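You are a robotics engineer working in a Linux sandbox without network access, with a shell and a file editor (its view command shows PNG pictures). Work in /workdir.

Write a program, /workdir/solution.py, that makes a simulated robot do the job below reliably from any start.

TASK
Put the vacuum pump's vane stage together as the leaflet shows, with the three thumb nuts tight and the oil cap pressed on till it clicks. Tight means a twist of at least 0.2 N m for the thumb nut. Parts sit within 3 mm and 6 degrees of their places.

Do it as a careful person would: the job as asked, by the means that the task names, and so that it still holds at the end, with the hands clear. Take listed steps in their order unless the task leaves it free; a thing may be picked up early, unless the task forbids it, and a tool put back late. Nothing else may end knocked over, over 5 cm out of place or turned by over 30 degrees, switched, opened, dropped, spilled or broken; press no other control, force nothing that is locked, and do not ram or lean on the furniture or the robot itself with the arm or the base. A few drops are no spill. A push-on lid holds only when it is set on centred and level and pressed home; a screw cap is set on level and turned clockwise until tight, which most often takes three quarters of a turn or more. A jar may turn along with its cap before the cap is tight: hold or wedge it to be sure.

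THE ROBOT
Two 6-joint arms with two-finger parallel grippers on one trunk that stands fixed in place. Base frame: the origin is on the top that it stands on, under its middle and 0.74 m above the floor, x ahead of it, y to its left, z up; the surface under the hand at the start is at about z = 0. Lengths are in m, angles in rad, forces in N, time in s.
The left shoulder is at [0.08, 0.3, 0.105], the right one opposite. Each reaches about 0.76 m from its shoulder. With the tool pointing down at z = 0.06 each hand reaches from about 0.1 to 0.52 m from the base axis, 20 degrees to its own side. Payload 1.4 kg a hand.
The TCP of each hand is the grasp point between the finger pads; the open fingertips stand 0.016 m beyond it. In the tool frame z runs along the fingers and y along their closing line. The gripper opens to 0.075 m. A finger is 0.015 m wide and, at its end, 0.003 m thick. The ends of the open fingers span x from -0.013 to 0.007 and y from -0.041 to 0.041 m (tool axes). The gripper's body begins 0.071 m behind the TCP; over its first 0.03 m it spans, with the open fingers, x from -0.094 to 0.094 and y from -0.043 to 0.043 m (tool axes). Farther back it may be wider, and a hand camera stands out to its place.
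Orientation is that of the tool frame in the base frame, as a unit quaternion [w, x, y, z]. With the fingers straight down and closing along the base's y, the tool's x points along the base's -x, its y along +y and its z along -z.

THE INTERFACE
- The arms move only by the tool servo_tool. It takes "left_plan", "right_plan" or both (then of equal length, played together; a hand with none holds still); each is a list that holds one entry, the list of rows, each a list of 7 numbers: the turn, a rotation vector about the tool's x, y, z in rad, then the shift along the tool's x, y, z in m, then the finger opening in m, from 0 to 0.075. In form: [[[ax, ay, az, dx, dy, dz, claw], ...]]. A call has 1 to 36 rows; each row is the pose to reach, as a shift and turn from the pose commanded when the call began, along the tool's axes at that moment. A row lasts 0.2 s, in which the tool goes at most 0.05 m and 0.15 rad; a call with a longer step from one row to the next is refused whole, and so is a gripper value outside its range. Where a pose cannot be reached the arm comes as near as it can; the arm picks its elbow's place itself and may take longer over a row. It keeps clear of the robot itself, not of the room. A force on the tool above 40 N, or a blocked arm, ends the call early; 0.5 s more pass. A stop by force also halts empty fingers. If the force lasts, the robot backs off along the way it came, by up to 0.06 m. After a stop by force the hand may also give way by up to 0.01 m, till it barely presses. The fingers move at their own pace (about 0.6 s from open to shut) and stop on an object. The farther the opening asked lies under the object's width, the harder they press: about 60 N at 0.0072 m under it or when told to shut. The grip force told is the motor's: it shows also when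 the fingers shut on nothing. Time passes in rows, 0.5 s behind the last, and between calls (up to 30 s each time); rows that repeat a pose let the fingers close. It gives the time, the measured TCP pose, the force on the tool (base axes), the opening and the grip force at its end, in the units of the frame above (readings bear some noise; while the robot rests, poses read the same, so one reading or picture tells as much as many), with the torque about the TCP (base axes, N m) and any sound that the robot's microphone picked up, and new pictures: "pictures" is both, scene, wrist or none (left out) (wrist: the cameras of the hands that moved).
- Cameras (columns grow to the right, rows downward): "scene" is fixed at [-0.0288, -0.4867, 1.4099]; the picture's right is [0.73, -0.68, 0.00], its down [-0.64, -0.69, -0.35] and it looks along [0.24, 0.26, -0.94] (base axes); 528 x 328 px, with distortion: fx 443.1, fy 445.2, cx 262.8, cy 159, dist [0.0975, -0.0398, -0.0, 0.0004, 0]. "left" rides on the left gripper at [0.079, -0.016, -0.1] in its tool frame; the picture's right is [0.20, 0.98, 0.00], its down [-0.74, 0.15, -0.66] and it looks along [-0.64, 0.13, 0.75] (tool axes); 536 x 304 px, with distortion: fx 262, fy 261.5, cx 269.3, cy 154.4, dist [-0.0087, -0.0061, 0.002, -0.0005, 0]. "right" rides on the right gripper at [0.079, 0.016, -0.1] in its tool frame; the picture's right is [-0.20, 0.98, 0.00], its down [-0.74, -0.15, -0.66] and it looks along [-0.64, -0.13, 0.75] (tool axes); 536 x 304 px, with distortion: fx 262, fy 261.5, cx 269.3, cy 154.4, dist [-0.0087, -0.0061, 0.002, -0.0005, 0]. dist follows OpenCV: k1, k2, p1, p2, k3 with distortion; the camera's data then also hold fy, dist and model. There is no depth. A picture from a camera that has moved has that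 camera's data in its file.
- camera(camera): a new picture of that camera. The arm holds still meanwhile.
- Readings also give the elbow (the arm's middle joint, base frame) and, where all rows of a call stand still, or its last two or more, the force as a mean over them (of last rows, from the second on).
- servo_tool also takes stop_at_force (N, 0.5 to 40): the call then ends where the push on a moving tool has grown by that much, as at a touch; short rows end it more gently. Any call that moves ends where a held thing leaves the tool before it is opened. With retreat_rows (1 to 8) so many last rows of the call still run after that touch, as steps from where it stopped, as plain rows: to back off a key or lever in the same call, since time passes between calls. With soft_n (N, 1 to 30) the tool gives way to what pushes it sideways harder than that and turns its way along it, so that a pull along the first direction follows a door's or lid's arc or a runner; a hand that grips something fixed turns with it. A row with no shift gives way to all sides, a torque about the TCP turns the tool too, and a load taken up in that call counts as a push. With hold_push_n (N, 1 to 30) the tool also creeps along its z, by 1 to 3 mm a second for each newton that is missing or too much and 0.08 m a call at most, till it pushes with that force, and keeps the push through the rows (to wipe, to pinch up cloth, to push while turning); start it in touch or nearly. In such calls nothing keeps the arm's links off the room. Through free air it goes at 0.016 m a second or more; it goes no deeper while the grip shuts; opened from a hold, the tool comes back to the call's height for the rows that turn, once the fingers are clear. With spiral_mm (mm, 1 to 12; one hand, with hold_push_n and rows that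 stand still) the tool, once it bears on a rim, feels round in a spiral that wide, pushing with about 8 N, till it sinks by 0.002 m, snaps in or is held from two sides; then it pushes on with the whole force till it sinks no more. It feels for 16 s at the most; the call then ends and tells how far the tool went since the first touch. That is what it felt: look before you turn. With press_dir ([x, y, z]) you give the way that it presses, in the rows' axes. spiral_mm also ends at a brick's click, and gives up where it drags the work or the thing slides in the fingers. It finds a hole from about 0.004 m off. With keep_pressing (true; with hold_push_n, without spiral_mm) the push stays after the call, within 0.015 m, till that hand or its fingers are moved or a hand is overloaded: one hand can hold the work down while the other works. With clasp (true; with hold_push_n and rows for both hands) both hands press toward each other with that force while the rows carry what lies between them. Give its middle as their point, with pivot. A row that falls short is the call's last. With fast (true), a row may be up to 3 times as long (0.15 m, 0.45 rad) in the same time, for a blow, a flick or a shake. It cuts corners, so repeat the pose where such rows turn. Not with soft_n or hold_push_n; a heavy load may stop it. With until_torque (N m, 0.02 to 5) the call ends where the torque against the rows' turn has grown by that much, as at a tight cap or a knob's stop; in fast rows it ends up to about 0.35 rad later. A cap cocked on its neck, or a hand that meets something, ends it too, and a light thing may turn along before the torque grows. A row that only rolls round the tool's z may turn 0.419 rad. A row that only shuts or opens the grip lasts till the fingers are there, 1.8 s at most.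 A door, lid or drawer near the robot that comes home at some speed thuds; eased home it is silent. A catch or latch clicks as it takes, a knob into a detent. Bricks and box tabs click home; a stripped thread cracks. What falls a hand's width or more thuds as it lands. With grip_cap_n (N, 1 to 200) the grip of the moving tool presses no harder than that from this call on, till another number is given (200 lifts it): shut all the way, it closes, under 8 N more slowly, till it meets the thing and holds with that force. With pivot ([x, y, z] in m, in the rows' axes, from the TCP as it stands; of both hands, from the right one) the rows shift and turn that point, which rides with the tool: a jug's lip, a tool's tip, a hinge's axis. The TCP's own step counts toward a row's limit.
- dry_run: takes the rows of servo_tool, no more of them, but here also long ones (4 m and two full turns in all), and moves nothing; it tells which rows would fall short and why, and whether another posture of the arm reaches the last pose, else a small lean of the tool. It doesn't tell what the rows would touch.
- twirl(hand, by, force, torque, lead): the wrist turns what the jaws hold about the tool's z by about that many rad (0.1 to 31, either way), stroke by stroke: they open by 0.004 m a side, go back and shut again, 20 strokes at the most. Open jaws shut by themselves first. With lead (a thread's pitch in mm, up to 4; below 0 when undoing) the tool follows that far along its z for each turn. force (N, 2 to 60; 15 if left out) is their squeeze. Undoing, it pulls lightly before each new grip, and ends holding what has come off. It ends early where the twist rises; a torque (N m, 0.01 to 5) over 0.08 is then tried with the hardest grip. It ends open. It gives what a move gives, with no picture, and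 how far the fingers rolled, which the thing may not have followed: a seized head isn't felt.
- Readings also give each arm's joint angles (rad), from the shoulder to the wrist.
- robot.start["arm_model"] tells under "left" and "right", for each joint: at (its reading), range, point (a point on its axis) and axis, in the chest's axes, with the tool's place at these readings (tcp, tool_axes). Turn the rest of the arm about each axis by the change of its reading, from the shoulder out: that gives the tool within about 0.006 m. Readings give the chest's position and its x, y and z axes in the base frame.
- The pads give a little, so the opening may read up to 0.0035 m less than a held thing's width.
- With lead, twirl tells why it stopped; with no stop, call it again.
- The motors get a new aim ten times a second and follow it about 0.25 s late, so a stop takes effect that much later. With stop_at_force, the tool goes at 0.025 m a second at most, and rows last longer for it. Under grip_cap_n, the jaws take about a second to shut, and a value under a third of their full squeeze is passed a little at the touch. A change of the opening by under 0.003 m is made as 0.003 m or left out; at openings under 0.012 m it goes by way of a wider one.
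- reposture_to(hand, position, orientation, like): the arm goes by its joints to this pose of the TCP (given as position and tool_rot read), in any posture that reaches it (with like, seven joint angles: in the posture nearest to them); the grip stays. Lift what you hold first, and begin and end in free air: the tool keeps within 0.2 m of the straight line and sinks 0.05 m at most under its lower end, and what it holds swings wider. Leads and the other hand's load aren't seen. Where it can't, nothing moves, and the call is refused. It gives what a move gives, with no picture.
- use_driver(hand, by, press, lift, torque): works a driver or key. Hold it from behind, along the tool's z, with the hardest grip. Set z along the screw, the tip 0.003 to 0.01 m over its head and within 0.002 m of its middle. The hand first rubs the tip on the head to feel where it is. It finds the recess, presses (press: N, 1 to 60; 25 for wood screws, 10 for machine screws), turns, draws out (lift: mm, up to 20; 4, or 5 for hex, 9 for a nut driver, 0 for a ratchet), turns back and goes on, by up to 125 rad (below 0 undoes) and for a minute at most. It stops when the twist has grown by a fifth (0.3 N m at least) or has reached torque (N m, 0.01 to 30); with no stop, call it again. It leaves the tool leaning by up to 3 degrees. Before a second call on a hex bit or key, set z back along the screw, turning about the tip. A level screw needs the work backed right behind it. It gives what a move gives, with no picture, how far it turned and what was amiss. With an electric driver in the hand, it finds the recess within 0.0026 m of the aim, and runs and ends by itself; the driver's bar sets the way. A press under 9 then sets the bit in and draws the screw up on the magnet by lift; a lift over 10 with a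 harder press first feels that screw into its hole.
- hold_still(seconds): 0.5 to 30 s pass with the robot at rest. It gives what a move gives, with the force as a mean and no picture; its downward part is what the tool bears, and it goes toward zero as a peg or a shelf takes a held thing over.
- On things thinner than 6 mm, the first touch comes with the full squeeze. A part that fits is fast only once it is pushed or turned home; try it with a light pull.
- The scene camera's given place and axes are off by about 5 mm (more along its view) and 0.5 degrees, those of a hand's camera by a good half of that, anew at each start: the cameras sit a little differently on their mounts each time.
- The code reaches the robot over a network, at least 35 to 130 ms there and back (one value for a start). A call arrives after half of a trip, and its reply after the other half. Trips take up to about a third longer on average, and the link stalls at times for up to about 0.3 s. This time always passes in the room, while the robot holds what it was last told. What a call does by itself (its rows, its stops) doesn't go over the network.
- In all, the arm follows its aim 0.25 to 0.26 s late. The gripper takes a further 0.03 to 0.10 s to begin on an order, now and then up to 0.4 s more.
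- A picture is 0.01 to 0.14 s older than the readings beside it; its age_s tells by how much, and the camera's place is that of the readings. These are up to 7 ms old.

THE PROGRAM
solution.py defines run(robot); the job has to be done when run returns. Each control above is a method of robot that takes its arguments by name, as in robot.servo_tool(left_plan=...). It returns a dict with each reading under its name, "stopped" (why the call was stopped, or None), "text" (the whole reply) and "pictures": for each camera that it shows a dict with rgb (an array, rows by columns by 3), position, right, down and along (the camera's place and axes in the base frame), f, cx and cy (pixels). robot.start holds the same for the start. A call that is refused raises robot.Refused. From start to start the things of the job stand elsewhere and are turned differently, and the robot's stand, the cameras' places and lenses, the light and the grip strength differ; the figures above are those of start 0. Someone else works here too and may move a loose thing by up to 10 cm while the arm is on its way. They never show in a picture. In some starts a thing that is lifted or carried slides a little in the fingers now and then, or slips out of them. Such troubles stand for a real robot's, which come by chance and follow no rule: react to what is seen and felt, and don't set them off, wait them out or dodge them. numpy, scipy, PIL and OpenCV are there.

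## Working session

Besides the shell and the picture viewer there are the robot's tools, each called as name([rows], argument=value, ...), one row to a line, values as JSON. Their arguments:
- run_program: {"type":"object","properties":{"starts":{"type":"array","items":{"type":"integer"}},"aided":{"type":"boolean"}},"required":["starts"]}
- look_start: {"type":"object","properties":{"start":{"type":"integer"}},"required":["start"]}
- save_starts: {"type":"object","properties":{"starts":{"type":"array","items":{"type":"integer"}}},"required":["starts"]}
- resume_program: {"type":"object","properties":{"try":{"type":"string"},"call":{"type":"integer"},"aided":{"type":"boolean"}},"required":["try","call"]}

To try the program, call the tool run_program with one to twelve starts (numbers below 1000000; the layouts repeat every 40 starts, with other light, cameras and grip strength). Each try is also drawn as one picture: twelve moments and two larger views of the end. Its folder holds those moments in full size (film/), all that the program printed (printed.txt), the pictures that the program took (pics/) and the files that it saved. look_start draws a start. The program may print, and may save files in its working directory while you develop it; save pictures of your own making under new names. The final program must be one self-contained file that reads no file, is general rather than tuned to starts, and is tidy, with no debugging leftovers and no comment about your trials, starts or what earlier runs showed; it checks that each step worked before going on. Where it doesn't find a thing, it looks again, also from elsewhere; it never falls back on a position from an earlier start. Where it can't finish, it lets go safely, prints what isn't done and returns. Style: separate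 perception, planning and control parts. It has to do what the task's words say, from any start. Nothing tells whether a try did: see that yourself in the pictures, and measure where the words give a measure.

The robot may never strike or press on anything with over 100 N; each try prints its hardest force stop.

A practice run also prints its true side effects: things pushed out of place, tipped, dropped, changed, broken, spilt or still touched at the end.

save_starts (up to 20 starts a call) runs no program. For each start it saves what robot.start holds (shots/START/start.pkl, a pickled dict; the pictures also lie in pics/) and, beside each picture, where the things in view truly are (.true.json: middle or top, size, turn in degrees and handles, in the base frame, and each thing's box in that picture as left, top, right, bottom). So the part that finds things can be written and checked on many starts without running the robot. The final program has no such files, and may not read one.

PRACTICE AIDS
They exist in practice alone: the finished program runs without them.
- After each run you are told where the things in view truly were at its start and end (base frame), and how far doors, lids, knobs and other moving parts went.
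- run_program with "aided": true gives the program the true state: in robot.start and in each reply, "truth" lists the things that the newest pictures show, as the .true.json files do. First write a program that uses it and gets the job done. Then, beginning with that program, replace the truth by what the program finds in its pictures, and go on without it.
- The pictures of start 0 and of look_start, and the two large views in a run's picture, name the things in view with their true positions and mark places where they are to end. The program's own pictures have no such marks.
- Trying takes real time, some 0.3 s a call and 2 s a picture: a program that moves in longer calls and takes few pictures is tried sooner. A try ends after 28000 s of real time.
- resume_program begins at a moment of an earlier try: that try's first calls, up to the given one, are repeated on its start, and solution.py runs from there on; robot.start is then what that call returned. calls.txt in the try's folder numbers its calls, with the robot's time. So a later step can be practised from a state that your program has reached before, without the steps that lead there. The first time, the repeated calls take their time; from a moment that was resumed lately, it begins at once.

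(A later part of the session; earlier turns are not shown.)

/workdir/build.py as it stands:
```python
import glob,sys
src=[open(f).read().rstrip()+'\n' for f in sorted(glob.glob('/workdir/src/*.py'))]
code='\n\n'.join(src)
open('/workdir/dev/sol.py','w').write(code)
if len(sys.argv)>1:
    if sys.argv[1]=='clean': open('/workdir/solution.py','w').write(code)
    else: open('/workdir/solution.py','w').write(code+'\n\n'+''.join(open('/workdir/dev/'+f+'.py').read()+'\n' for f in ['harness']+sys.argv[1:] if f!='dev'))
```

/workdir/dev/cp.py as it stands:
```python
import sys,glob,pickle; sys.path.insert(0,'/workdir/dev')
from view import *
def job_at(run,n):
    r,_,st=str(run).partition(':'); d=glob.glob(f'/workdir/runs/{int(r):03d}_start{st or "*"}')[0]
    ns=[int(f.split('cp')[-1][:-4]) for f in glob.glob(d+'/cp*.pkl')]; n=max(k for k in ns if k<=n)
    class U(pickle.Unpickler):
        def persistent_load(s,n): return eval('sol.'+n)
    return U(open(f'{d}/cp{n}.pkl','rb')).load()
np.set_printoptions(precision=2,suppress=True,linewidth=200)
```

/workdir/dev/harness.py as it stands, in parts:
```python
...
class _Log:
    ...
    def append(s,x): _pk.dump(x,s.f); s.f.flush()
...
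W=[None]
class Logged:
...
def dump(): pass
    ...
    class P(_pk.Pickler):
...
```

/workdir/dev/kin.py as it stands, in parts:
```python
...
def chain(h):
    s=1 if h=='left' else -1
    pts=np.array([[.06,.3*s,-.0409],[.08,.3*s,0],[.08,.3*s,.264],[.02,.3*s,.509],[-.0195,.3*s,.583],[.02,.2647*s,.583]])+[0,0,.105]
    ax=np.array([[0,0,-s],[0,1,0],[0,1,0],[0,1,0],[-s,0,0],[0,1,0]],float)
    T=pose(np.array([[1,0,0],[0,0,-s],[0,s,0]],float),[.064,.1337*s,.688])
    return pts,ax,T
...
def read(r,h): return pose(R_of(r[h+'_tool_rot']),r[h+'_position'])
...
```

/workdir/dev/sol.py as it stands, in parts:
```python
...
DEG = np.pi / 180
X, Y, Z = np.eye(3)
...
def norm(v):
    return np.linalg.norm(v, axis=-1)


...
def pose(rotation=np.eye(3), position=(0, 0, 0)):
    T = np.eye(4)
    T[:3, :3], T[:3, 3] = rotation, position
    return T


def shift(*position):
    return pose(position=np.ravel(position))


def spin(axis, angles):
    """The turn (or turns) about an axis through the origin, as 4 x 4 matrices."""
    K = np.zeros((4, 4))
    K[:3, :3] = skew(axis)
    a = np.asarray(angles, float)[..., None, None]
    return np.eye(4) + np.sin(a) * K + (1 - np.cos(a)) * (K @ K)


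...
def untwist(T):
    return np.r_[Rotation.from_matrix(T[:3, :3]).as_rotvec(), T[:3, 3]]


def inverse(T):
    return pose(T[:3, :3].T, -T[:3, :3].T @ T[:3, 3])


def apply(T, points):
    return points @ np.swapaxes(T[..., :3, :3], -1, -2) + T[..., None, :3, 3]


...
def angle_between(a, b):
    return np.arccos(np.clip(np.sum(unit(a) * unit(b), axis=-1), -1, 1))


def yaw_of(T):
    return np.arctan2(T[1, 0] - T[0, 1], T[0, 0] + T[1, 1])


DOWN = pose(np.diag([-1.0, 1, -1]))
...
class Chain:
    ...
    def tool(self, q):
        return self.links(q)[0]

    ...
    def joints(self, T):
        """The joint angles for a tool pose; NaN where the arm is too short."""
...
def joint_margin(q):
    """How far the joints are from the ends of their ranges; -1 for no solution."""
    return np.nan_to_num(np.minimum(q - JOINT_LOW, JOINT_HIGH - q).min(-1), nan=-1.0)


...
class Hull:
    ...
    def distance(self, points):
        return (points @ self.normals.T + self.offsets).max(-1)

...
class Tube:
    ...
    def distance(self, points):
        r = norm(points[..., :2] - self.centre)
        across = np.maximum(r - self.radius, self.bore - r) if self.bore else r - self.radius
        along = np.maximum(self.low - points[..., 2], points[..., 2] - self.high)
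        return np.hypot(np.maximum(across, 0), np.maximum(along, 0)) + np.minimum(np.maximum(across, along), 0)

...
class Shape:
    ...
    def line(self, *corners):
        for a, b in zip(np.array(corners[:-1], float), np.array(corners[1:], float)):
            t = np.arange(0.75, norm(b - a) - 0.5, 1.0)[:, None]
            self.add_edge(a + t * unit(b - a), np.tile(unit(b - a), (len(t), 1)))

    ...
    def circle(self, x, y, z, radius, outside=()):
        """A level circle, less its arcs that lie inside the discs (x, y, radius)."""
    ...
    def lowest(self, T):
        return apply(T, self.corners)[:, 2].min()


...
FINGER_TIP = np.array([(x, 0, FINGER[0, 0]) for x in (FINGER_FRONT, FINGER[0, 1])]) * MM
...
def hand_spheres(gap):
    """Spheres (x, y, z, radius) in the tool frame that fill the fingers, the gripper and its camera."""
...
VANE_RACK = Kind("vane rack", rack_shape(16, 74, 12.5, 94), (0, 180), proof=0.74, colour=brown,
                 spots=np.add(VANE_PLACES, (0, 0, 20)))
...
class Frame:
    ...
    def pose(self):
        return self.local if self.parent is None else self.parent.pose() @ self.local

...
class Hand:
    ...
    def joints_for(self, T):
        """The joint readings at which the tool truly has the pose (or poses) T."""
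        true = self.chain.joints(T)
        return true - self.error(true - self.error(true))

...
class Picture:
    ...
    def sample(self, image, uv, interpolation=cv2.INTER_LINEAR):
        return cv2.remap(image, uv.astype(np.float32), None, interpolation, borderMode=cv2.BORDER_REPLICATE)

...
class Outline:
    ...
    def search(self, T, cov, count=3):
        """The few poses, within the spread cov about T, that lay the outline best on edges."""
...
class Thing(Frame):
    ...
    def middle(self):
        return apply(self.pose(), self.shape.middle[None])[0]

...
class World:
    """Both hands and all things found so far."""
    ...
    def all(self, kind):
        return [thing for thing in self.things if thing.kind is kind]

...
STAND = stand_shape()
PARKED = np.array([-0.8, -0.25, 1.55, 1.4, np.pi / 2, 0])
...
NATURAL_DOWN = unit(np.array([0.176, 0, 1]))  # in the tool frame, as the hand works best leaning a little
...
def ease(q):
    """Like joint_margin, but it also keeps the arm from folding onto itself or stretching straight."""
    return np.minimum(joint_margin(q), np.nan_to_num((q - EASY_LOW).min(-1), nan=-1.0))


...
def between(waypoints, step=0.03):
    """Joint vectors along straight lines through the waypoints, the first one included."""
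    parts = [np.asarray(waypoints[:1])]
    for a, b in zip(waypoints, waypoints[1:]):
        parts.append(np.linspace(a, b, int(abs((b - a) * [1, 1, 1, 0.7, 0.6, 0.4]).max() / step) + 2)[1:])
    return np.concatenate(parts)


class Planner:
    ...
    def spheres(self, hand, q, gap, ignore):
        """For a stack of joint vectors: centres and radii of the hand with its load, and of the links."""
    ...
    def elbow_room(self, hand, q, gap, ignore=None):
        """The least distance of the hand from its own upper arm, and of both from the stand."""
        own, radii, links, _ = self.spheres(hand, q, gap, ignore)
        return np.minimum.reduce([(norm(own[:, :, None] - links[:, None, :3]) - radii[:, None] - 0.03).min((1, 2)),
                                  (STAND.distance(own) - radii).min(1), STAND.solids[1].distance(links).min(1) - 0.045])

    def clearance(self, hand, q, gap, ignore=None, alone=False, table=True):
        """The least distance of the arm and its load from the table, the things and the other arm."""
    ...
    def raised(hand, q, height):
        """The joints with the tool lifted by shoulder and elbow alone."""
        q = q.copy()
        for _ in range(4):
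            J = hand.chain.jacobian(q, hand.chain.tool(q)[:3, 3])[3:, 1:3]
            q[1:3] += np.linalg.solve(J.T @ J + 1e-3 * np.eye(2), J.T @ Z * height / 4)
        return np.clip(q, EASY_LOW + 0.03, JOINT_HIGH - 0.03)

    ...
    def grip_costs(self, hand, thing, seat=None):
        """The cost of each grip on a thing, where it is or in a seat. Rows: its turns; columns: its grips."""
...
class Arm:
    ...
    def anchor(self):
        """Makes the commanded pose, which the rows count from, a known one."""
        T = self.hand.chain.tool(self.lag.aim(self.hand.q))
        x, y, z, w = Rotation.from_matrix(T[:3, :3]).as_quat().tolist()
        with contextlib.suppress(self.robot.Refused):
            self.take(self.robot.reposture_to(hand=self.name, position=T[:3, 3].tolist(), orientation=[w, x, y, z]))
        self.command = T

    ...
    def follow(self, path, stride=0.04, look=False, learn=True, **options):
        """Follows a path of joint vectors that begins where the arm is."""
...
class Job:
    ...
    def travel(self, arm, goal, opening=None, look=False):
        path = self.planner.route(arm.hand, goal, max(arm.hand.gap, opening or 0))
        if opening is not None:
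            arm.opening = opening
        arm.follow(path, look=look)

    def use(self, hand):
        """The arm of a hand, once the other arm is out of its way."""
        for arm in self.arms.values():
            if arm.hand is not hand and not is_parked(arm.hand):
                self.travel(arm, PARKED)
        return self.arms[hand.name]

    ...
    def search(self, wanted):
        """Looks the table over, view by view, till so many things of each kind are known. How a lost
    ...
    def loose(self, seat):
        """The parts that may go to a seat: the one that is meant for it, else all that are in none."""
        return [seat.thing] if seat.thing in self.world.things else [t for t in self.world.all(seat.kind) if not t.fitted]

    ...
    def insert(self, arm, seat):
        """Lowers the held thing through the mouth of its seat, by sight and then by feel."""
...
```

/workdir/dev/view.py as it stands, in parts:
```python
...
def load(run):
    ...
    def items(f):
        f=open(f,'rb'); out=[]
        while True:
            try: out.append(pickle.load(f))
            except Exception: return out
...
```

View /workdir/tmp/a.png

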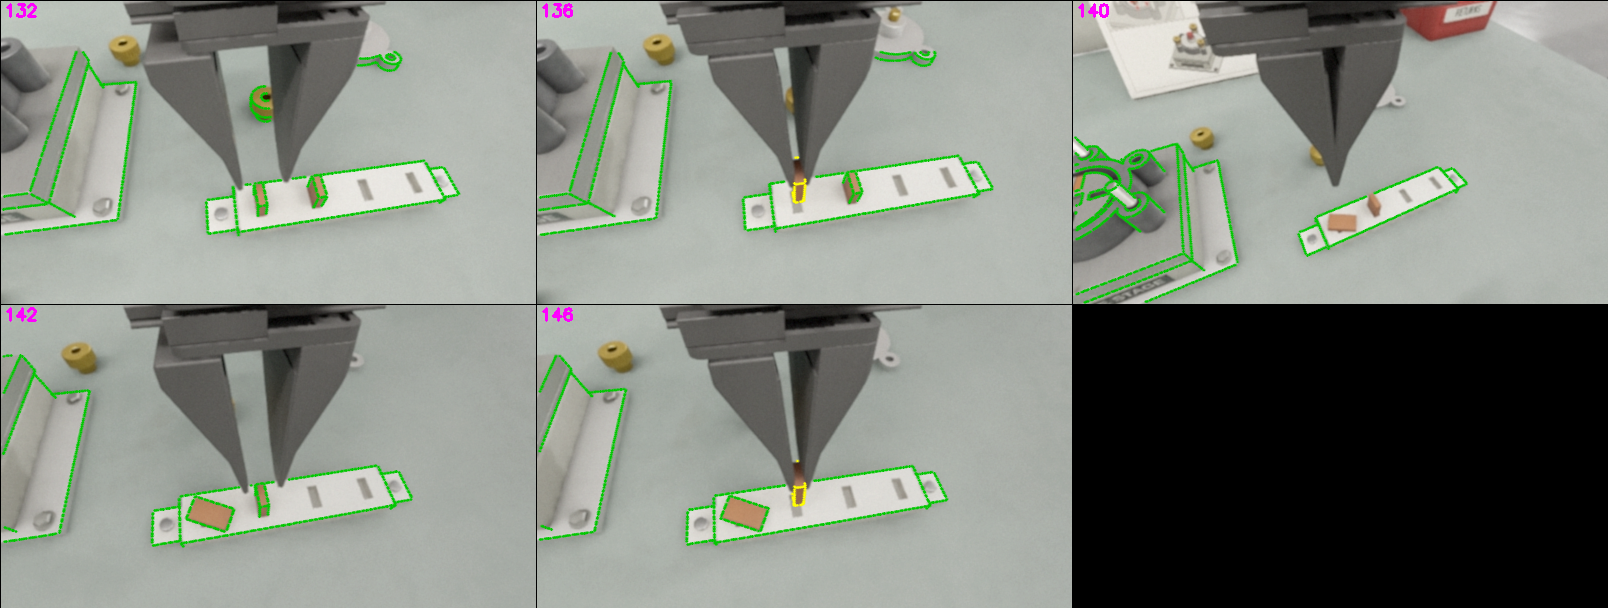

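```bash
cd /workdir && cat > tmp/c2.py <<'E'
import sys; sys.path.insert(0,'/workdir/dev')
from cp import *
job=job_at('28:13',167); w=job.world; p=job.planner
seats=list(job.seats()); seat=seats[len(job.log)]
print(seat.kind.name, seat.pose()[:3,3], yaw_of(seat.pose())/DEG)
for t in job.loose(seat): print(t.name,t.middle()*1e3,t.pose()[:3,:3], t.shape.lowest(t.pose())*1e3)
r=w.all(VANE_RACK)[0]; print(r.pose()*[1,1,1,1e3])
print((inverse(r.pose())@t.pose())*[1,1,1,1e3])
for h in w.hands.values():
    c=p.grip_costs(h,t); print(h.name,np.isfinite(c).sum())
h=w.hands['right']; K=t.kind
T=t.pose()@K.grips; q=h.joints_for(T); lean=angle_between(T[:,:3,:3]@NATURAL_DOWN,-Z)
for k in np.flatnonzero((ease(q)>.07)&(lean<58*DEG)):
    print(k,K.widths[k]*1e3,round(lean[k]/DEG),ease(q[k]).round(2),p.clearance(h,q[k:k+1],K.widths[k]+.007,t,alone=True)*1e3, (apply(T[k],FINGER_TIP)[:,2]*1e3))
E
python tmp/c2.py
```

```text
vane [ 0.29 -0.12  0.05] -92.01004942127564
vane [ 218.16 -288.23   15.37] [[ 0.87 -0.02 -0.5 ]
 [-0.5  -0.01 -0.87]
 [ 0.02  1.   -0.02]] 12.209160058132808
[[  -1.     -0.03   -0.    218.69]
 [   0.03   -1.     -0.   -342.73]
 [  -0.     -0.      1.      1.05]
 [   0.      0.      0.   1000.  ]]
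[[  -0.88    0.02    0.48   -4.39]
 [   0.48    0.01    0.88  -66.34]
 [   0.02    1.     -0.02   14.53]
 [   0.      0.      0.   1000.  ]]
left 0
right 0
16 27.0 29 0.45 [-0.46] [17.47 13.43]
17 27.0 9 0.26 [-0.3] [13.57 13.78]
43 15.4 9 0.19 [-0.34] [13.34 13.55]
47 15.4 41 0.11 [0.25] [13.42 23.05]
70 15.4 54 0.24 [-19.16] [22.35 13.73]
71 15.4 49 0.29 [-23.96] [21.55 13.74]
72 15.4 39 0.39 [-3.81] [19.78 13.77]
73 15.4 29 0.48 [-0.03] [17.82 13.78]
74 15.4 19 0.39 [0.] [15.74 13.79]
75 15.4 9 0.24 [-0.2] [13.58 13.79]
91 15.4 51 0.38 [-3.48] [18.22 10.09]
124 15.4 56 0.39 [-0.24] [22.32 13.4 ]
125 15.4 51 0.38 [-0.18] [21.52 13.39]
126 15.4 41 0.18 [-0.08] [19.75 13.37]
```

```bash
cd /workdir && cat > dev/probe.py <<'E'
import re
def run(robot):
    job=Job(robot); W[0]=job.world
    for arm in job.arms.values():
        arm.follow(between([arm.hand.q, job.planner.raised(arm.hand, arm.hand.q, 0.1), PARKED]))
    rng=np.random.default_rng(1); out=[]
    foot=np.array([.06,-.3,0])
    def probe(arm,tools,gap):
        if arm.command is None: arm.anchor()
        plan=[[*untwist(inverse(arm.command)@T).tolist(),gap] for T in tools]
        try: return robot.dry_run(**{arm.name+'_plan':[plan]})['text']
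        except robot.Refused as e: return 'REF '+str(e)
    for name,count,q0 in (('right',700,np.array([0,.2,1.7,1.2,1.57,0])),('left',300,np.array([1.0,.5,1.2,.8,1.57,0]))):
        arm=job.arms[name]; ch=arm.hand.chain
        job.travel(arm,job.planner.raised(arm.hand,q0,0.05)); arm.anchor()
        n=0
        while n<count:
            az=rng.uniform(-1.2,1.2); u=np.array([np.cos(az),np.sin(az),0])
            R=spin(Z,rng.uniform(0,2*np.pi))@spin(Y,rng.uniform(-75,70)*DEG)@DOWN
            z=rng.choice([.018,.018,.04])
            rs=np.linspace(.19,.04,31)
            tools=np.array([shift(foot+r*u+z*Z)@R for r in rs])
            q=ch.joints(tools); ok=joint_margin(q)>0.02
            if not ok[14:22].all(): continue
            a=14
            while a>0 and ok[a-1]: a-=1
            b=21
            while b<30 and ok[b+1]: b+=1
            tools=tools[a:b+1]; q=q[a:b+1]
            qs=ch.joints(arm.command)
            lead=ch.tool(np.array([qs+(job.planner.raised(arm.hand,q[0],.1)-qs)*s for s in (.25,.5,.75,1)]))
            gap=float(rng.choice([0,.034]))
            text=probe(arm,np.r_[lead,tools],gap)
            out.append((name,q,gap,text,job.world.hands['left' if name=='right' else 'right'].q)); n+=1
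        job.travel(arm,PARKED)
    _pk.dump(out,open('probe.pkl','wb'))
    print(len(out),out[0][3][:400])
E
python build.py probe
```

```text
(no output)
```

run_program(starts=[23], aided=true)

```text
start 23: the program ran to its end; ended at 136 s after 1012 calls; force stops 0; side effects: none; picture: runs/029_start23/film.png
truly, at the start (base frame, m): dowel pin middle [0.38, 0.182, 0.021], turned -90.0 degrees; slotted rotor middle [0.224, 0.177, 0.014], turned -79.0 degrees; stator ring middle [0.403, 0.024, 0.014], turned -9.0 degrees; vane middle [0.23, -0.333, 0.018], turned 0.0 degrees; vane middle [0.23, -0.371, 0.018], turned 0.0 degrees; vane middle [0.23, -0.409, 0.018], turned 0.0 degrees; vane middle [0.23, -0.447, 0.018], turned 0.0 degrees; end cover middle [0.406, -0.317, 0.016], turned -75.0 degrees; thumb nut middle [0.14, -0.149, 0.011], turned 159.0 degrees; thumb nut middle [0.131, -0.331, 0.011], turned 91.0 degrees; thumb nut middle [0.378, -0.146, 0.011], turned 47.0 degrees; oil cap middle [0.186, -0.01, 0.008], turned -86.0 degrees; oil can middle [0.66, 0.35, 0.093], turned -75.0 degrees; leaflet middle [0.605, -0.326, 0.133], turned -95.0 degrees
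truly, at the end (base frame, m): dowel pin middle [0.38, 0.182, 0.021], turned -90.0 degrees; slotted rotor middle [0.224, 0.177, 0.014], turned -79.0 degrees; stator ring middle [0.403, 0.024, 0.014], turned -9.0 degrees; vane middle [0.23, -0.333, 0.018], turned 0.0 degrees; vane middle [0.23, -0.371, 0.018], turned 0.0 degrees; vane middle [0.23, -0.409, 0.018], turned 0.0 degrees; vane middle [0.23, -0.447, 0.018], turned 0.0 degrees; end cover middle [0.406, -0.317, 0.016], turned -75.0 degrees; thumb nut middle [0.14, -0.149, 0.011], turned 159.0 degrees; thumb nut middle [0.131, -0.331, 0.011], turned 91.0 degrees; thumb nut middle [0.378, -0.146, 0.011], turned 47.0 degrees; oil cap middle [0.186, -0.01, 0.008], turned -86.0 degrees; leaflet middle [0.605, -0.326, 0.133], turned -95.0 degrees
1000 right hand would fall short: row 2, 3, 4, 5, 6, 7, 8, 9, 10, 11, 12, 13, 14, 15, 16, 17, 18, 19, 20, 21 (row 2: the arm would meet the robot's body; short by 0.049 m and 0.297 rad; no clear posture reaches the last pose from here)
```

```bash
cd /workdir && cat > tmp/pr1.py <<'E'
import sys,re,collections; sys.path.insert(0,'/workdir/dev')
from cp import *
D=pickle.load(open('/workdir/runs/029_start23/probe.pkl','rb'))
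C=collections.Counter()
for name,q,gap,text,qo in D:
    m=re.search(r'fall short: row ([\d, ]+) \(row \d+: ([^;]*);',text)
    if not m: C[name,text[:40]]+=1; continue
    rows=[int(x) for x in m.group(1).split(',')]
    C[name,m.group(2),'lead' if rows[0]<=4 else 'first' if rows[0]==5 else 'mid']+=1
for k,v in sorted(C.items()): print(k,v)
import random
for d in random.sample(D,6): print(d[0],len(d[1]),d[3][:330])
E
python tmp/pr1.py
```

```text
('left', 'the arm would meet the other arm', 'first') 3
('left', 'the arm would meet the other arm', 'lead') 22
('left', 'the arm would meet the other arm', 'mid') 86
('left', "the arm would meet the robot's body", 'first') 14
('left', "the arm would meet the robot's body", 'lead') 3
('left', "the arm would meet the robot's body", 'mid') 172
('right', 'every row is in reach') 1
('right', 'joint 6 at its end (1 is at the shoulder)', 'lead') 1
('right', "the arm would meet the robot's body", 'first') 10
('right', "the arm would meet the robot's body", 'lead') 130
('right', "the arm would meet the robot's body", 'mid') 558
left 31 left hand would fall short: row 27, 28, 29, 30, 31, 32, 33, 34, 35 (row 27: the arm would meet the robot's body; short by 0.008 m and 0.0 rad; no clear posture reaches the last pose from here)
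right 22 right hand would fall short: row 4, 5, 6, 7, 8, 9, 10, 11, 12, 13, 14, 15, 16, 17, 18, 19, 20, 21, 22, 23, 24, 25, 26 (row 4: the arm would meet the robot's body; short by 0.004 m and 0.105 rad; no clear posture reaches the last pose from here)
right 31 right hand would fall short: row 25, 26, 27, 28, 29, 30, 31, 32, 33, 34, 35 (row 25: the arm would meet the robot's body; short by 0.003 m and 0.0 rad; no clear posture reaches the last pose from here)
right 31 right hand would fall short: row 26, 27, 28, 29, 30, 31, 32, 33, 34, 35 (row 26: the arm would meet the robot's body; short by 0.003 m and 0.0 rad; no clear posture reaches the last pose from here)
right 31 right hand would fall short: row 22, 23, 24, 25, 26, 27, 28, 29, 30, 31, 32, 33, 34, 35 (row 22: the arm would meet the robot's body; short by 0.007 m and 0.0 rad; no clear posture reaches the last pose from here)
right 27 right hand would fall short: row 20, 21, 22, 23, 24, 25, 26, 27, 28, 29, 30, 31 (row 20: the arm would meet the robot's body; short by 0.007 m and 0.0 rad; no clear posture reaches the last pose from here)
```

```bash
cd /workdir && cat > tmp/pr2.py <<'E'
import sys,re,collections; sys.path.insert(0,'/workdir/dev')
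from cp import *
D=pickle.load(open('/workdir/runs/029_start23/probe.pkl','rb'))
w=World(); p=Planner(w); B=[]
for name,q,gap,text,qo in D:
    m=re.search(r'fall short: row ([\d, ]+) \(row \d+: ([^;]*);',text)
    if not m: continue
    rows=[int(x) for x in m.group(1).split(',')]
    if rows[0]<=5: continue
    k=rows[0]-5
    B.append((name,'body' in m.group(2),(q[k]+q[k-1])/2,gap))
pickle.dump(B,open('/workdir/tmp/B.pkl','wb'))
import matplotlib; matplotlib.use('Agg'); import matplotlib.pyplot as P
f,ax=P.subplots(2,3,figsize=(15,9)); ax=ax.ravel()
for i,name in enumerate(('right','left')):
    h=w.hands[name]; R=[]
    for n,body,q,gap in B:
        if n!=name: continue
        own,rad,links,_=p.spheres(h,q[None],gap,None)
        d=STAND.distance(own[0])-rad; j=d.argmin(); T=h.chain.tool(q)
        a=(norm(own[0][:,None]-links[0,None,:3])-rad[:,None]-.03).min()
        R.append((d[j]*1e3,a*1e3,hand_spheres(gap)[j,2]*1e3,hand_spheres(gap)[j,0]*1e3,norm(T[:2,3]-[.06,-.3])*1e3,angle_between(T[:3,2],-Z)/DEG,own[0,j,2]*1e3,body,gap))
    R=np.array(R)
    ax[3*i].scatter(R[:,2]+np.random.randn(len(R))*2,R[:,0],c=R[:,3],s=8); ax[3*i].set_title(name+' stand dist vs sphere z (colour x)')
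    ax[3*i+1].scatter(R[:,1],R[:,0],c=R[:,7],s=8); ax[3*i+1].set_title('stand dist vs own-arm dist')
    ax[3*i+2].scatter(R[:,5],R[:,4],c=R[:,8],s=8); ax[3*i+2].set_title('r vs lean')
for a in ax: a.grid()
P.tight_layout(); P.savefig('/workdir/tmp/a.png',dpi=75)
E
python tmp/pr2.py
```

```text
Traceback (most recent call last):
  File "/workdir/tmp/pr2.py", line 13, in <module>
    import matplotlib; matplotlib.use('Agg'); import matplotlib.pyplot as P
    ^^^^^^^^^^^^^^^^^
ModuleNotFoundError: No module named 'matplotlib'
```

View /workdir/tmp/a.png

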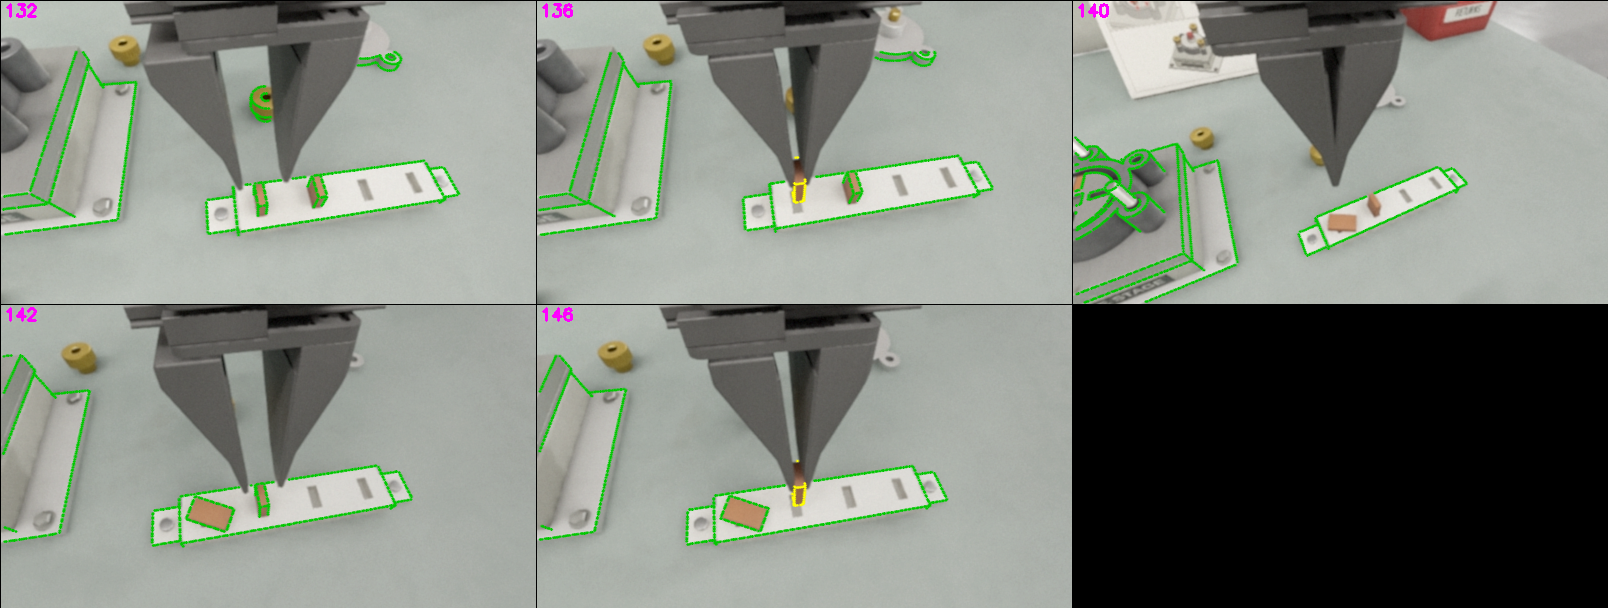

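```bash
cd /workdir && cat > dev/plot.py <<'E'
import cv2,numpy as np
def scatter(x,y,c=None,title='',w=480,h=380):
    im=np.full((h,w,3),255,np.uint8); x=np.asarray(x,float); y=np.asarray(y,float)
    x0,x1,y0,y1=x.min(),x.max()+1e-9,y.min(),y.max()+1e-9
    X=lambda v:int(40+(v-x0)/(x1-x0)*(w-50)); Y=lambda v:int(h-22-(v-y0)/(y1-y0)*(h-44))
    def ticks(a,b):
        s=10**np.floor(np.log10((b-a)/3)); s*=next(k for k in(1,2,5,10) if (b-a)/(s*k)<9); return np.arange(np.ceil(a/s)*s,b,s)
    for t in ticks(x0,x1): cv2.line(im,(X(t),20),(X(t),h-20),(220,)*3); cv2.putText(im,f'{t:g}',(X(t)-10,h-5),0,.4,(0,0,0))
    for t in ticks(y0,y1): cv2.line(im,(38,Y(t)),(w,Y(t)),(220,)*3); cv2.putText(im,f'{t:g}',(2,Y(t)+4),0,.4,(0,0,0))
    c=np.zeros(len(x)) if c is None else np.asarray(c,float); cc=cv2.applyColorMap(((c-c.min())/(np.ptp(c)+1e-9)*230).astype(np.uint8)[:,None],cv2.COLORMAP_JET)[:,0]
    for a,b,k in zip(x,y,cc): cv2.circle(im,(X(a),Y(b)),2,[int(v) for v in k],-1)
    cv2.putText(im,title+f' c {c.min():.3g}..{c.max():.3g}',(40,14),0,.45,(0,0,0)); return im
def save(ims,cols,f='/workdir/tmp/a.png'):
    while len(ims)%cols: ims.append(ims[0]*0+255)
    cv2.imwrite(f,np.vstack([np.hstack(ims[i:i+cols]) for i in range(0,len(ims),cols)]))
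E
python - <<'E'
s=open('/workdir/tmp/pr2.py').read()
a=s.index('import matplotlib'); b=s.index('for i,name')
s=s[:a]+'from plot import *\nims=[]\n'+s[b:]
a=s.index('    ax[3*i]')
s=s[:a]+'''    ims+=[scatter(R[:,2]+np.random.randn(len(R))*2,R[:,0],R[:,3],name+' stand dist vs sphere z (x)'),scatter(R[:,1],R[:,0],R[:,7],'stand vs own-arm dist'),scatter(R[:,5],R[:,4],R[:,8],'r vs lean')]
save(ims,3)
'''
open('/workdir/tmp/pr2.py','w').write(s)
E
python tmp/pr2.py
```

```text
(no output)
```

View /workdir/tmp/a.png

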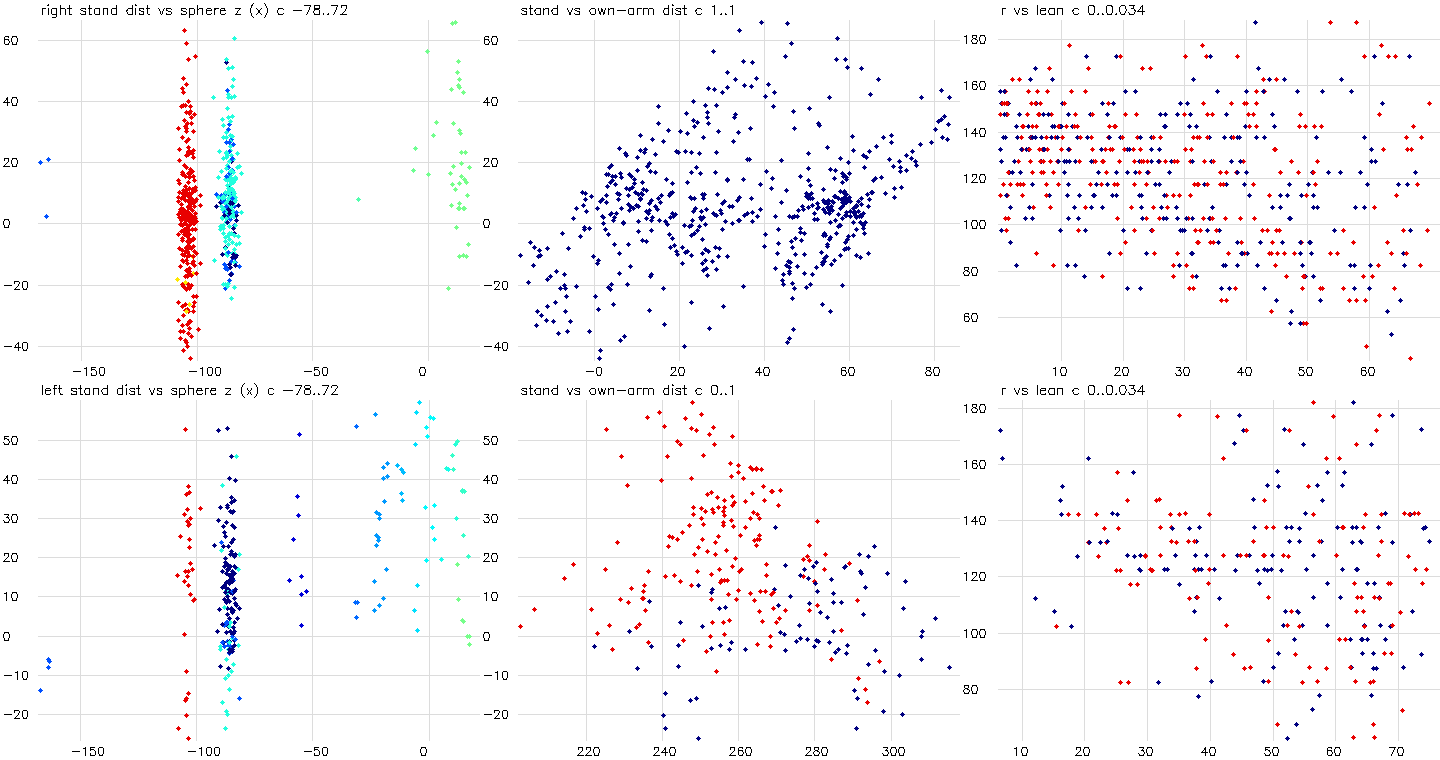

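```bash
cd /workdir && cat > tmp/pr3.py <<'E'
import sys,re,collections; sys.path.insert(0,'/workdir/dev')
from cp import *
from plot import *
B=pickle.load(open('/workdir/tmp/B.pkl','rb')); w=World(); ims=[]
for name in ('right','left'):
    h=w.hands[name]; b=[x for x in B if x[0]==name and x[1]]
    q=np.array([x[2] for x in b]); gap=np.array([x[3] for x in b]); T=h.chain.tool(q)
    for pt,c in (((0,0,0),None),((-.044,0,-.086),None),((.079,0,-.1),None)):
        P=(apply(T,np.array([pt]))[:,0]-[.06,-.3,0])*1e3
        ims.append(scatter(P[:,1],P[:,0],P[:,2],f'{name} x vs y of {pt}'))
save(ims,3)
E
python tmp/pr3.py
```

```text
(no output)
```

View /workdir/tmp/a.png

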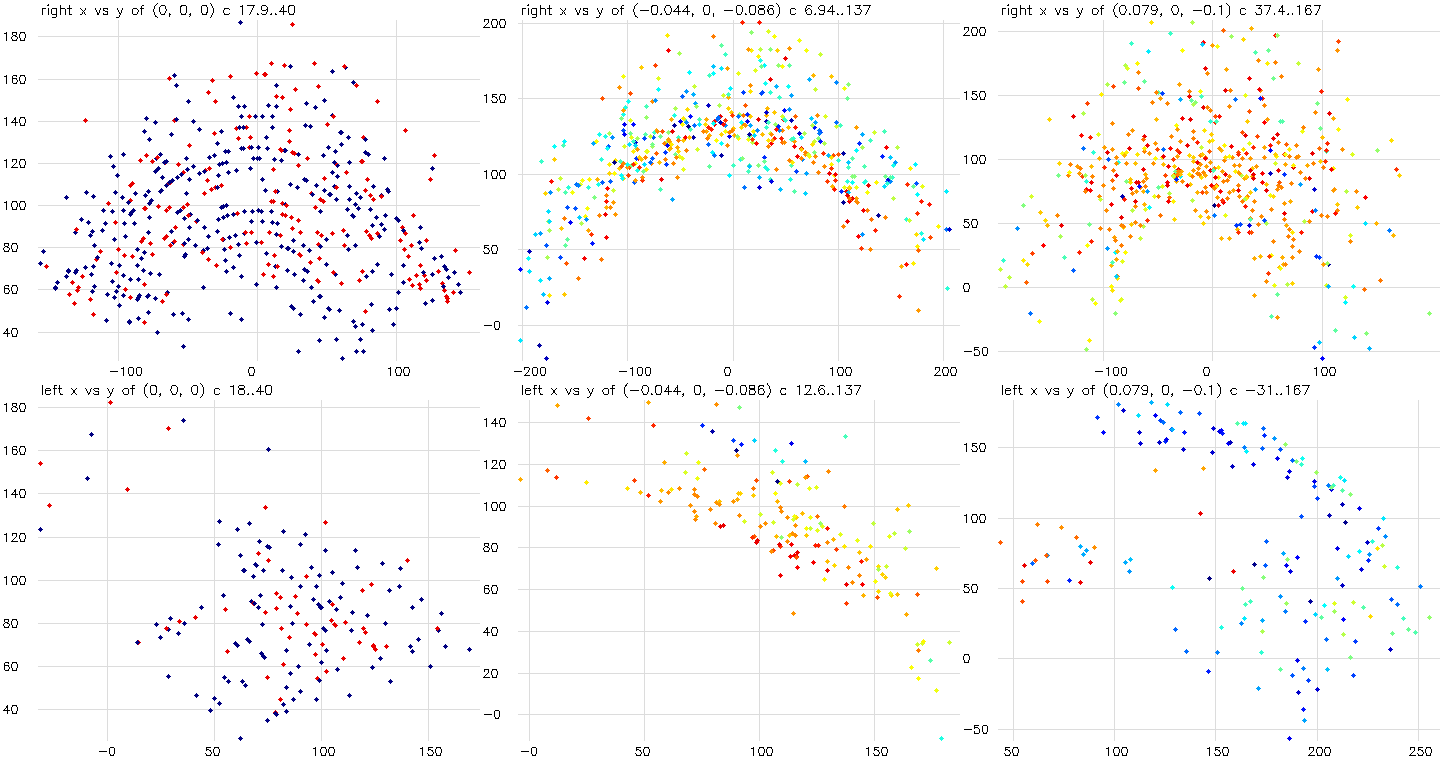

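```bash
cd /workdir && cat > tmp/pr4.py <<'E'
import sys,re,collections; sys.path.insert(0,'/workdir/dev')
from cp import *
from plot import *
from scipy.optimize import least_squares
B=pickle.load(open('/workdir/tmp/B.pkl','rb')); w=World(); p=Planner(w); ims=[]
b=[x for x in B if x[1]]
T=np.array([w.hands[x[0]].chain.tool(x[2]) for x in b]); gap=np.array([x[3] for x in b]); right=np.array([x[0]=='right' for x in b])
T[:,:3,3]-=[.06,-.3,0]; T[:,:3,3]*=1e3
def box(P,hx,hy,top,cx=0):
    d=np.stack([abs(P[...,0]-cx)-hx,abs(P[...,1])-hy,P[...,2]-top],-1)
    return norm(np.maximum(d,0))+np.minimum(d.max(-1),0)
def parts(v,n):
    S=v[6:].reshape(n,4); S=np.r_[S,S*[1,-1,1,1]]
    P=apply(T,S[:,:3])
    a=box(P,*v[:3])-S[:,3]
    d=np.stack([norm(P[...,:2])-v[3],P[...,2]-v[4]],-1); c=norm(np.maximum(d,0))+np.minimum(d.max(-1),0)-S[:,3]
    return a,c
def res(v,n):
    a,c=parts(v,n); return np.minimum(a.min(1),c.min(1))
rng=np.random.default_rng(0); best=None
for n in (3,5,7):
  best=None
  for tr in range(10):
    S=np.c_[rng.uniform(-80,60,n),rng.uniform(0,50,n),rng.uniform(-130,0,n),np.full(n,30)]
    v0=np.r_[40,80,40,40,110,0,S.ravel()]
    r=least_squares(res,v0,args=(n,),loss='soft_l1',f_scale=3,max_nfev=60)
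    if best is None or r.cost<best.cost: best=r
  e=res(best.x,n); print(n,np.percentile(abs(e),[50,80,95]),np.percentile(abs(e[~right]),[50,80,95]),best.x[:5]); print(best.x[6:].reshape(n,4).round(0))
  a,c=parts(best.x,n); print(np.bincount(np.c_[a,c].argmin(1),minlength=4*n).reshape(2,2,n).sum(1))
E
timeout 550 python tmp/pr4.py
```

```text
3 [ 4.78 10.43 19.44] [ 3.27  6.24 12.61] [ 23.06  84.57  50.53  42.23 138.87]
[[-13.  30. -22.  39.]
 [105.  29. -88.  11.]
 [-24.  16. -63.  69.]]
[[168  11 178]
 [ 67 109 197]]
5 [ 3.64  8.29 15.7 ] [ 2.91  5.53 13.7 ] [ 2.09 70.36 49.43 14.92 97.19]
[[-18.  33. -24.  62.]
 [-91.  69. -38.  35.]
 [ 67.  52.  47.   4.]
 [132.  33. -35.  12.]
 [  1.  52. -63.  55.]]
[[178  50  58  17 134]
 [ 37  38  55  43 120]]
7 [ 3.61  9.11 15.58] [ 2.7   6.62 14.24] [  1.63  69.03  47.6   11.82 211.6 ]
[[  -8.   84.  152. -221.]
 [ 131.   36.  -34.   12.]
 [ -21.  122. -179.    3.]
 [ -14.   26.  -29.   70.]
 [ -53.   52.  -46.   50.]
 [   8.   56.  -59.   51.]
 [ -98.   72.  -34.   29.]]
[[  0  19   0 205  46 123  32]
 [  0 104  38  38   9  89  27]]
```

```bash
cd /workdir && cat > tmp/pr5.py <<'E'
import sys,re,collections; sys.path.insert(0,'/workdir/dev')
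from cp import *
from plot import *
B=pickle.load(open('/workdir/tmp/B.pkl','rb')); w=World(); p=Planner(w); ims=[]
for name in ('right','left'):
    h=w.hands[name]; R=[]
    for n,body,q,gap in B:
        if n!=name: continue
        T=h.chain.tool(q); d=T[:3,3]-[.06,-.3,0]; r=norm(d[:2]); az=np.arctan2(d[1],d[0])
        yaw=np.arctan2(-T[0,1],T[1,1]); pitch=np.arcsin(-T[2,0])
        own,rad,_,_=p.spheres(h,q[None],gap,None)
        R.append((r*1e3,az/DEG,((yaw-az)/DEG+180)%360-180,pitch/DEG,d[2]*1e3,gap*1e3,p.elbow_room(h,q[None],gap)[0]*1e3,(own[0,:,2]-rad).min()*1e3,ease(q),angle_between(T[:3,:3]@NATURAL_DOWN,-Z)/DEG))
    R=np.array(R); ims.append(scatter(R[:,2],R[:,3],np.clip(R[:,0],60,140),name+' pitch vs yaw-az, r',700,500))
    R=R[(R[:,0]<80)]; print(name,'r az yaw pitch z gap room floor ease lean'); print(R[np.argsort(R[:,3])].round(1))
save(ims,2)
E
python tmp/pr5.py
```

```text
right r az yaw pitch z gap room floor ease lean
[[ 42.5  43.7 -51.7 -66.7  18.   34.  -21.  -37.7   0.3  76.7]
 [ 67.5  -9.9  54.  -65.   18.    0.    3.7 -34.4   0.2  75. ]
 [ 72.5  38.4 -74.8 -64.2  18.   34.   -2.7 -32.7   0.3  74.2]
 [ 52.5 -21.5  19.2 -63.6  18.    0.   -6.6 -31.7   0.2  73.6]
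 [ 62.5 -58.1  34.2 -63.   18.    0.    5.  -30.5   0.2  73. ]
 [ 77.5  49.7 -77.9 -60.6  18.   34.   -2.2 -25.7   0.3  70.6]
 [ 72.5 -32.5  -9.2 -60.   18.    0.   13.1 -24.6   0.2  70. ]
 [ 47.5 -13.8  -9.5 -59.5  18.   34.  -10.7 -23.6   0.3  69.5]
 [ 67.5 -46.9  13.1 -59.5  18.   34.    6.6 -23.5   0.2  69.4]
 [ 77.5   9.  -45.  -59.1  40.   34.    7.8  -0.7   0.2  69.1]
 [ 67.5   9.5  17.7 -58.   40.   34.    5.1   1.5   0.2  68. ]
 [ 72.5 -18.1 -30.1 -57.6  18.    0.    9.3 -19.9   0.2  67.6]
 [ 67.5  65.7 -52.9 -56.8  18.   34.   -2.5 -18.3   0.3  66.8]
 [ 72.5  44.9 -68.2 -55.8  18.   34.   -4.3 -16.1   0.3  65.8]
 [ 72.5 -13.6  42.2 -52.4  18.   34.    0.6  -9.4   0.3  62.4]
 [ 72.5 -47.8  15.5 -52.1  18.   34.    8.2  -9.    0.3  62.1]
 [ 67.5  57.3 -41.4 -52.1  18.    0.   -2.8  -8.9   0.3  62.1]
 [ 77.5   4.8 -64.9 -51.   18.    0.   -2.1  -7.3   0.3  61. ]
 [ 57.5  27.  -52.6 -49.8  18.   34.  -13.2  -5.5   0.3  59.7]
 [ 77.5 -22.1  -4.1 -49.7  40.    0.   12.5  16.6   0.2  59.6]
 [ 77.5  25.6 -74.1 -49.5  18.   34.   -4.1  -5.1   0.4  59.5]
 [ 57.5  25.4 -49.3 -49.3  18.   34.  -12.8  -4.9   0.3  59.3]
 [ 77.5  33.6 -27.6 -49.3  40.   34.    4.9  17.1   0.2  59.3]
 [ 72.5  38.3  -3.7 -49.2  18.   34.    8.7  -4.7   0.3  59.2]
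 [ 57.5  32.8 -49.2 -48.9  18.    0.  -13.1  -4.3   0.3  58.9]
 [ 62.5  12.7 -51.  -47.5  18.    0.  -11.2  -2.1   0.3  57.4]
 [ 57.5  51.2 -51.7 -47.2  18.    0.  -14.4  -1.7   0.4  57.1]
 [ 77.5 -51.2  15.6 -46.5  18.   34.    6.2  -0.7   0.3  56.5]
 [ 67.5  45.8 -27.2 -45.   18.    0.   -5.    1.5   0.3  55. ]
 [ 62.5  -0.6 -22.1 -44.2  18.   34.   -7.6   2.3   0.3  54.1]
 [ 72.5  17.2  -4.6 -43.   18.    0.    2.7   2.2   0.3  53. ]
 [ 72.5  21.5 -63.3 -38.2  18.   34.  -20.2   1.9   0.4  48.2]
 [ 72.5  10.5 -20.7 -37.3  18.    0.   -8.    1.8   0.4  47.3]
 [ 67.5   3.4 -29.8 -36.8  40.   34.  -15.2  23.8   0.3  46.7]
 [ 67.5  36.4 -58.  -35.9  18.   34.  -27.    1.8   0.4  45.9]
 [ 72.5  27.1 -64.  -35.9  18.    0.  -23.6   1.8   0.4  45.9]
 [ 77.5  66.4 -46.2 -31.9  18.    0.  -21.2   1.6   0.4  41.9]
 [ 72.5  45.5 -59.5 -31.5  18.   34.  -28.6   1.6   0.4  41.4]
 [ 77.5  27.4 -21.7 -31.3  18.   34.  -16.5   1.6   0.4  41.3]
 [ 72.5   6.3 -18.4 -30.9  40.   34.  -14.3  23.6   0.3  40.8]
 [ 77.5 -17.2 -31.7 -28.3  18.   34.  -25.5   1.5   0.4  38.2]
 [ 72.5  11.7 -44.9 -22.9  40.    0.  -17.6  23.5   0.3  32.9]
 [ 72.5  32.2 -30.8 -20.7  18.    0.  -33.2   1.6   0.4  30.7]
 [ 77.5  -9.5 -38.3 -16.7  18.   34.  -35.7   1.7   0.3  26.6]
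 [ 77.5  34.5 -41.5 -13.7  40.    0.  -18.9  23.8   0.2  23.7]]
left r az yaw pitch z gap room floor ease lean
[[  62.5   50.4  -24.6  -66.1   18.    34.    -2.1  -36.5   -0.1   76.1]
 [  67.5   66.4  -38.1  -66.    18.    34.    -0.1  -36.2   -0.1   76. ]
 [  62.5   41.4  -18.3  -62.8   18.    34.    -0.1  -30.2   -0.    72.8]
 [  77.5   46.9  -10.3  -57.4   18.     0.    18.3  -19.4    0.1   67.4]
 [  67.5   50.4  -25.6  -53.7   18.     0.     9.4  -11.9    0.1   63.7]
 [  62.5   27.     2.4  -52.3   18.     0.     3.7   -9.2    0.2   62.3]
 [  67.5   47.8  -23.7  -50.7   18.    34.     3.9   -6.8    0.2   60.6]
 [  77.5   44.7  -15.3  -38.2   18.     0.     0.5    1.9    0.3   48.2]
 [  72.5   10.9 -153.    56.2   18.     0.     6.6   -8.     0.2   46.2]
 [  77.5   18.7 -153.5   65.7   18.     0.    17.1  -28.8    0.1   55.7]
 [  72.5   11.4 -149.6   70.6   40.    34.     1.5  -17.5    0.    60.7]]
```

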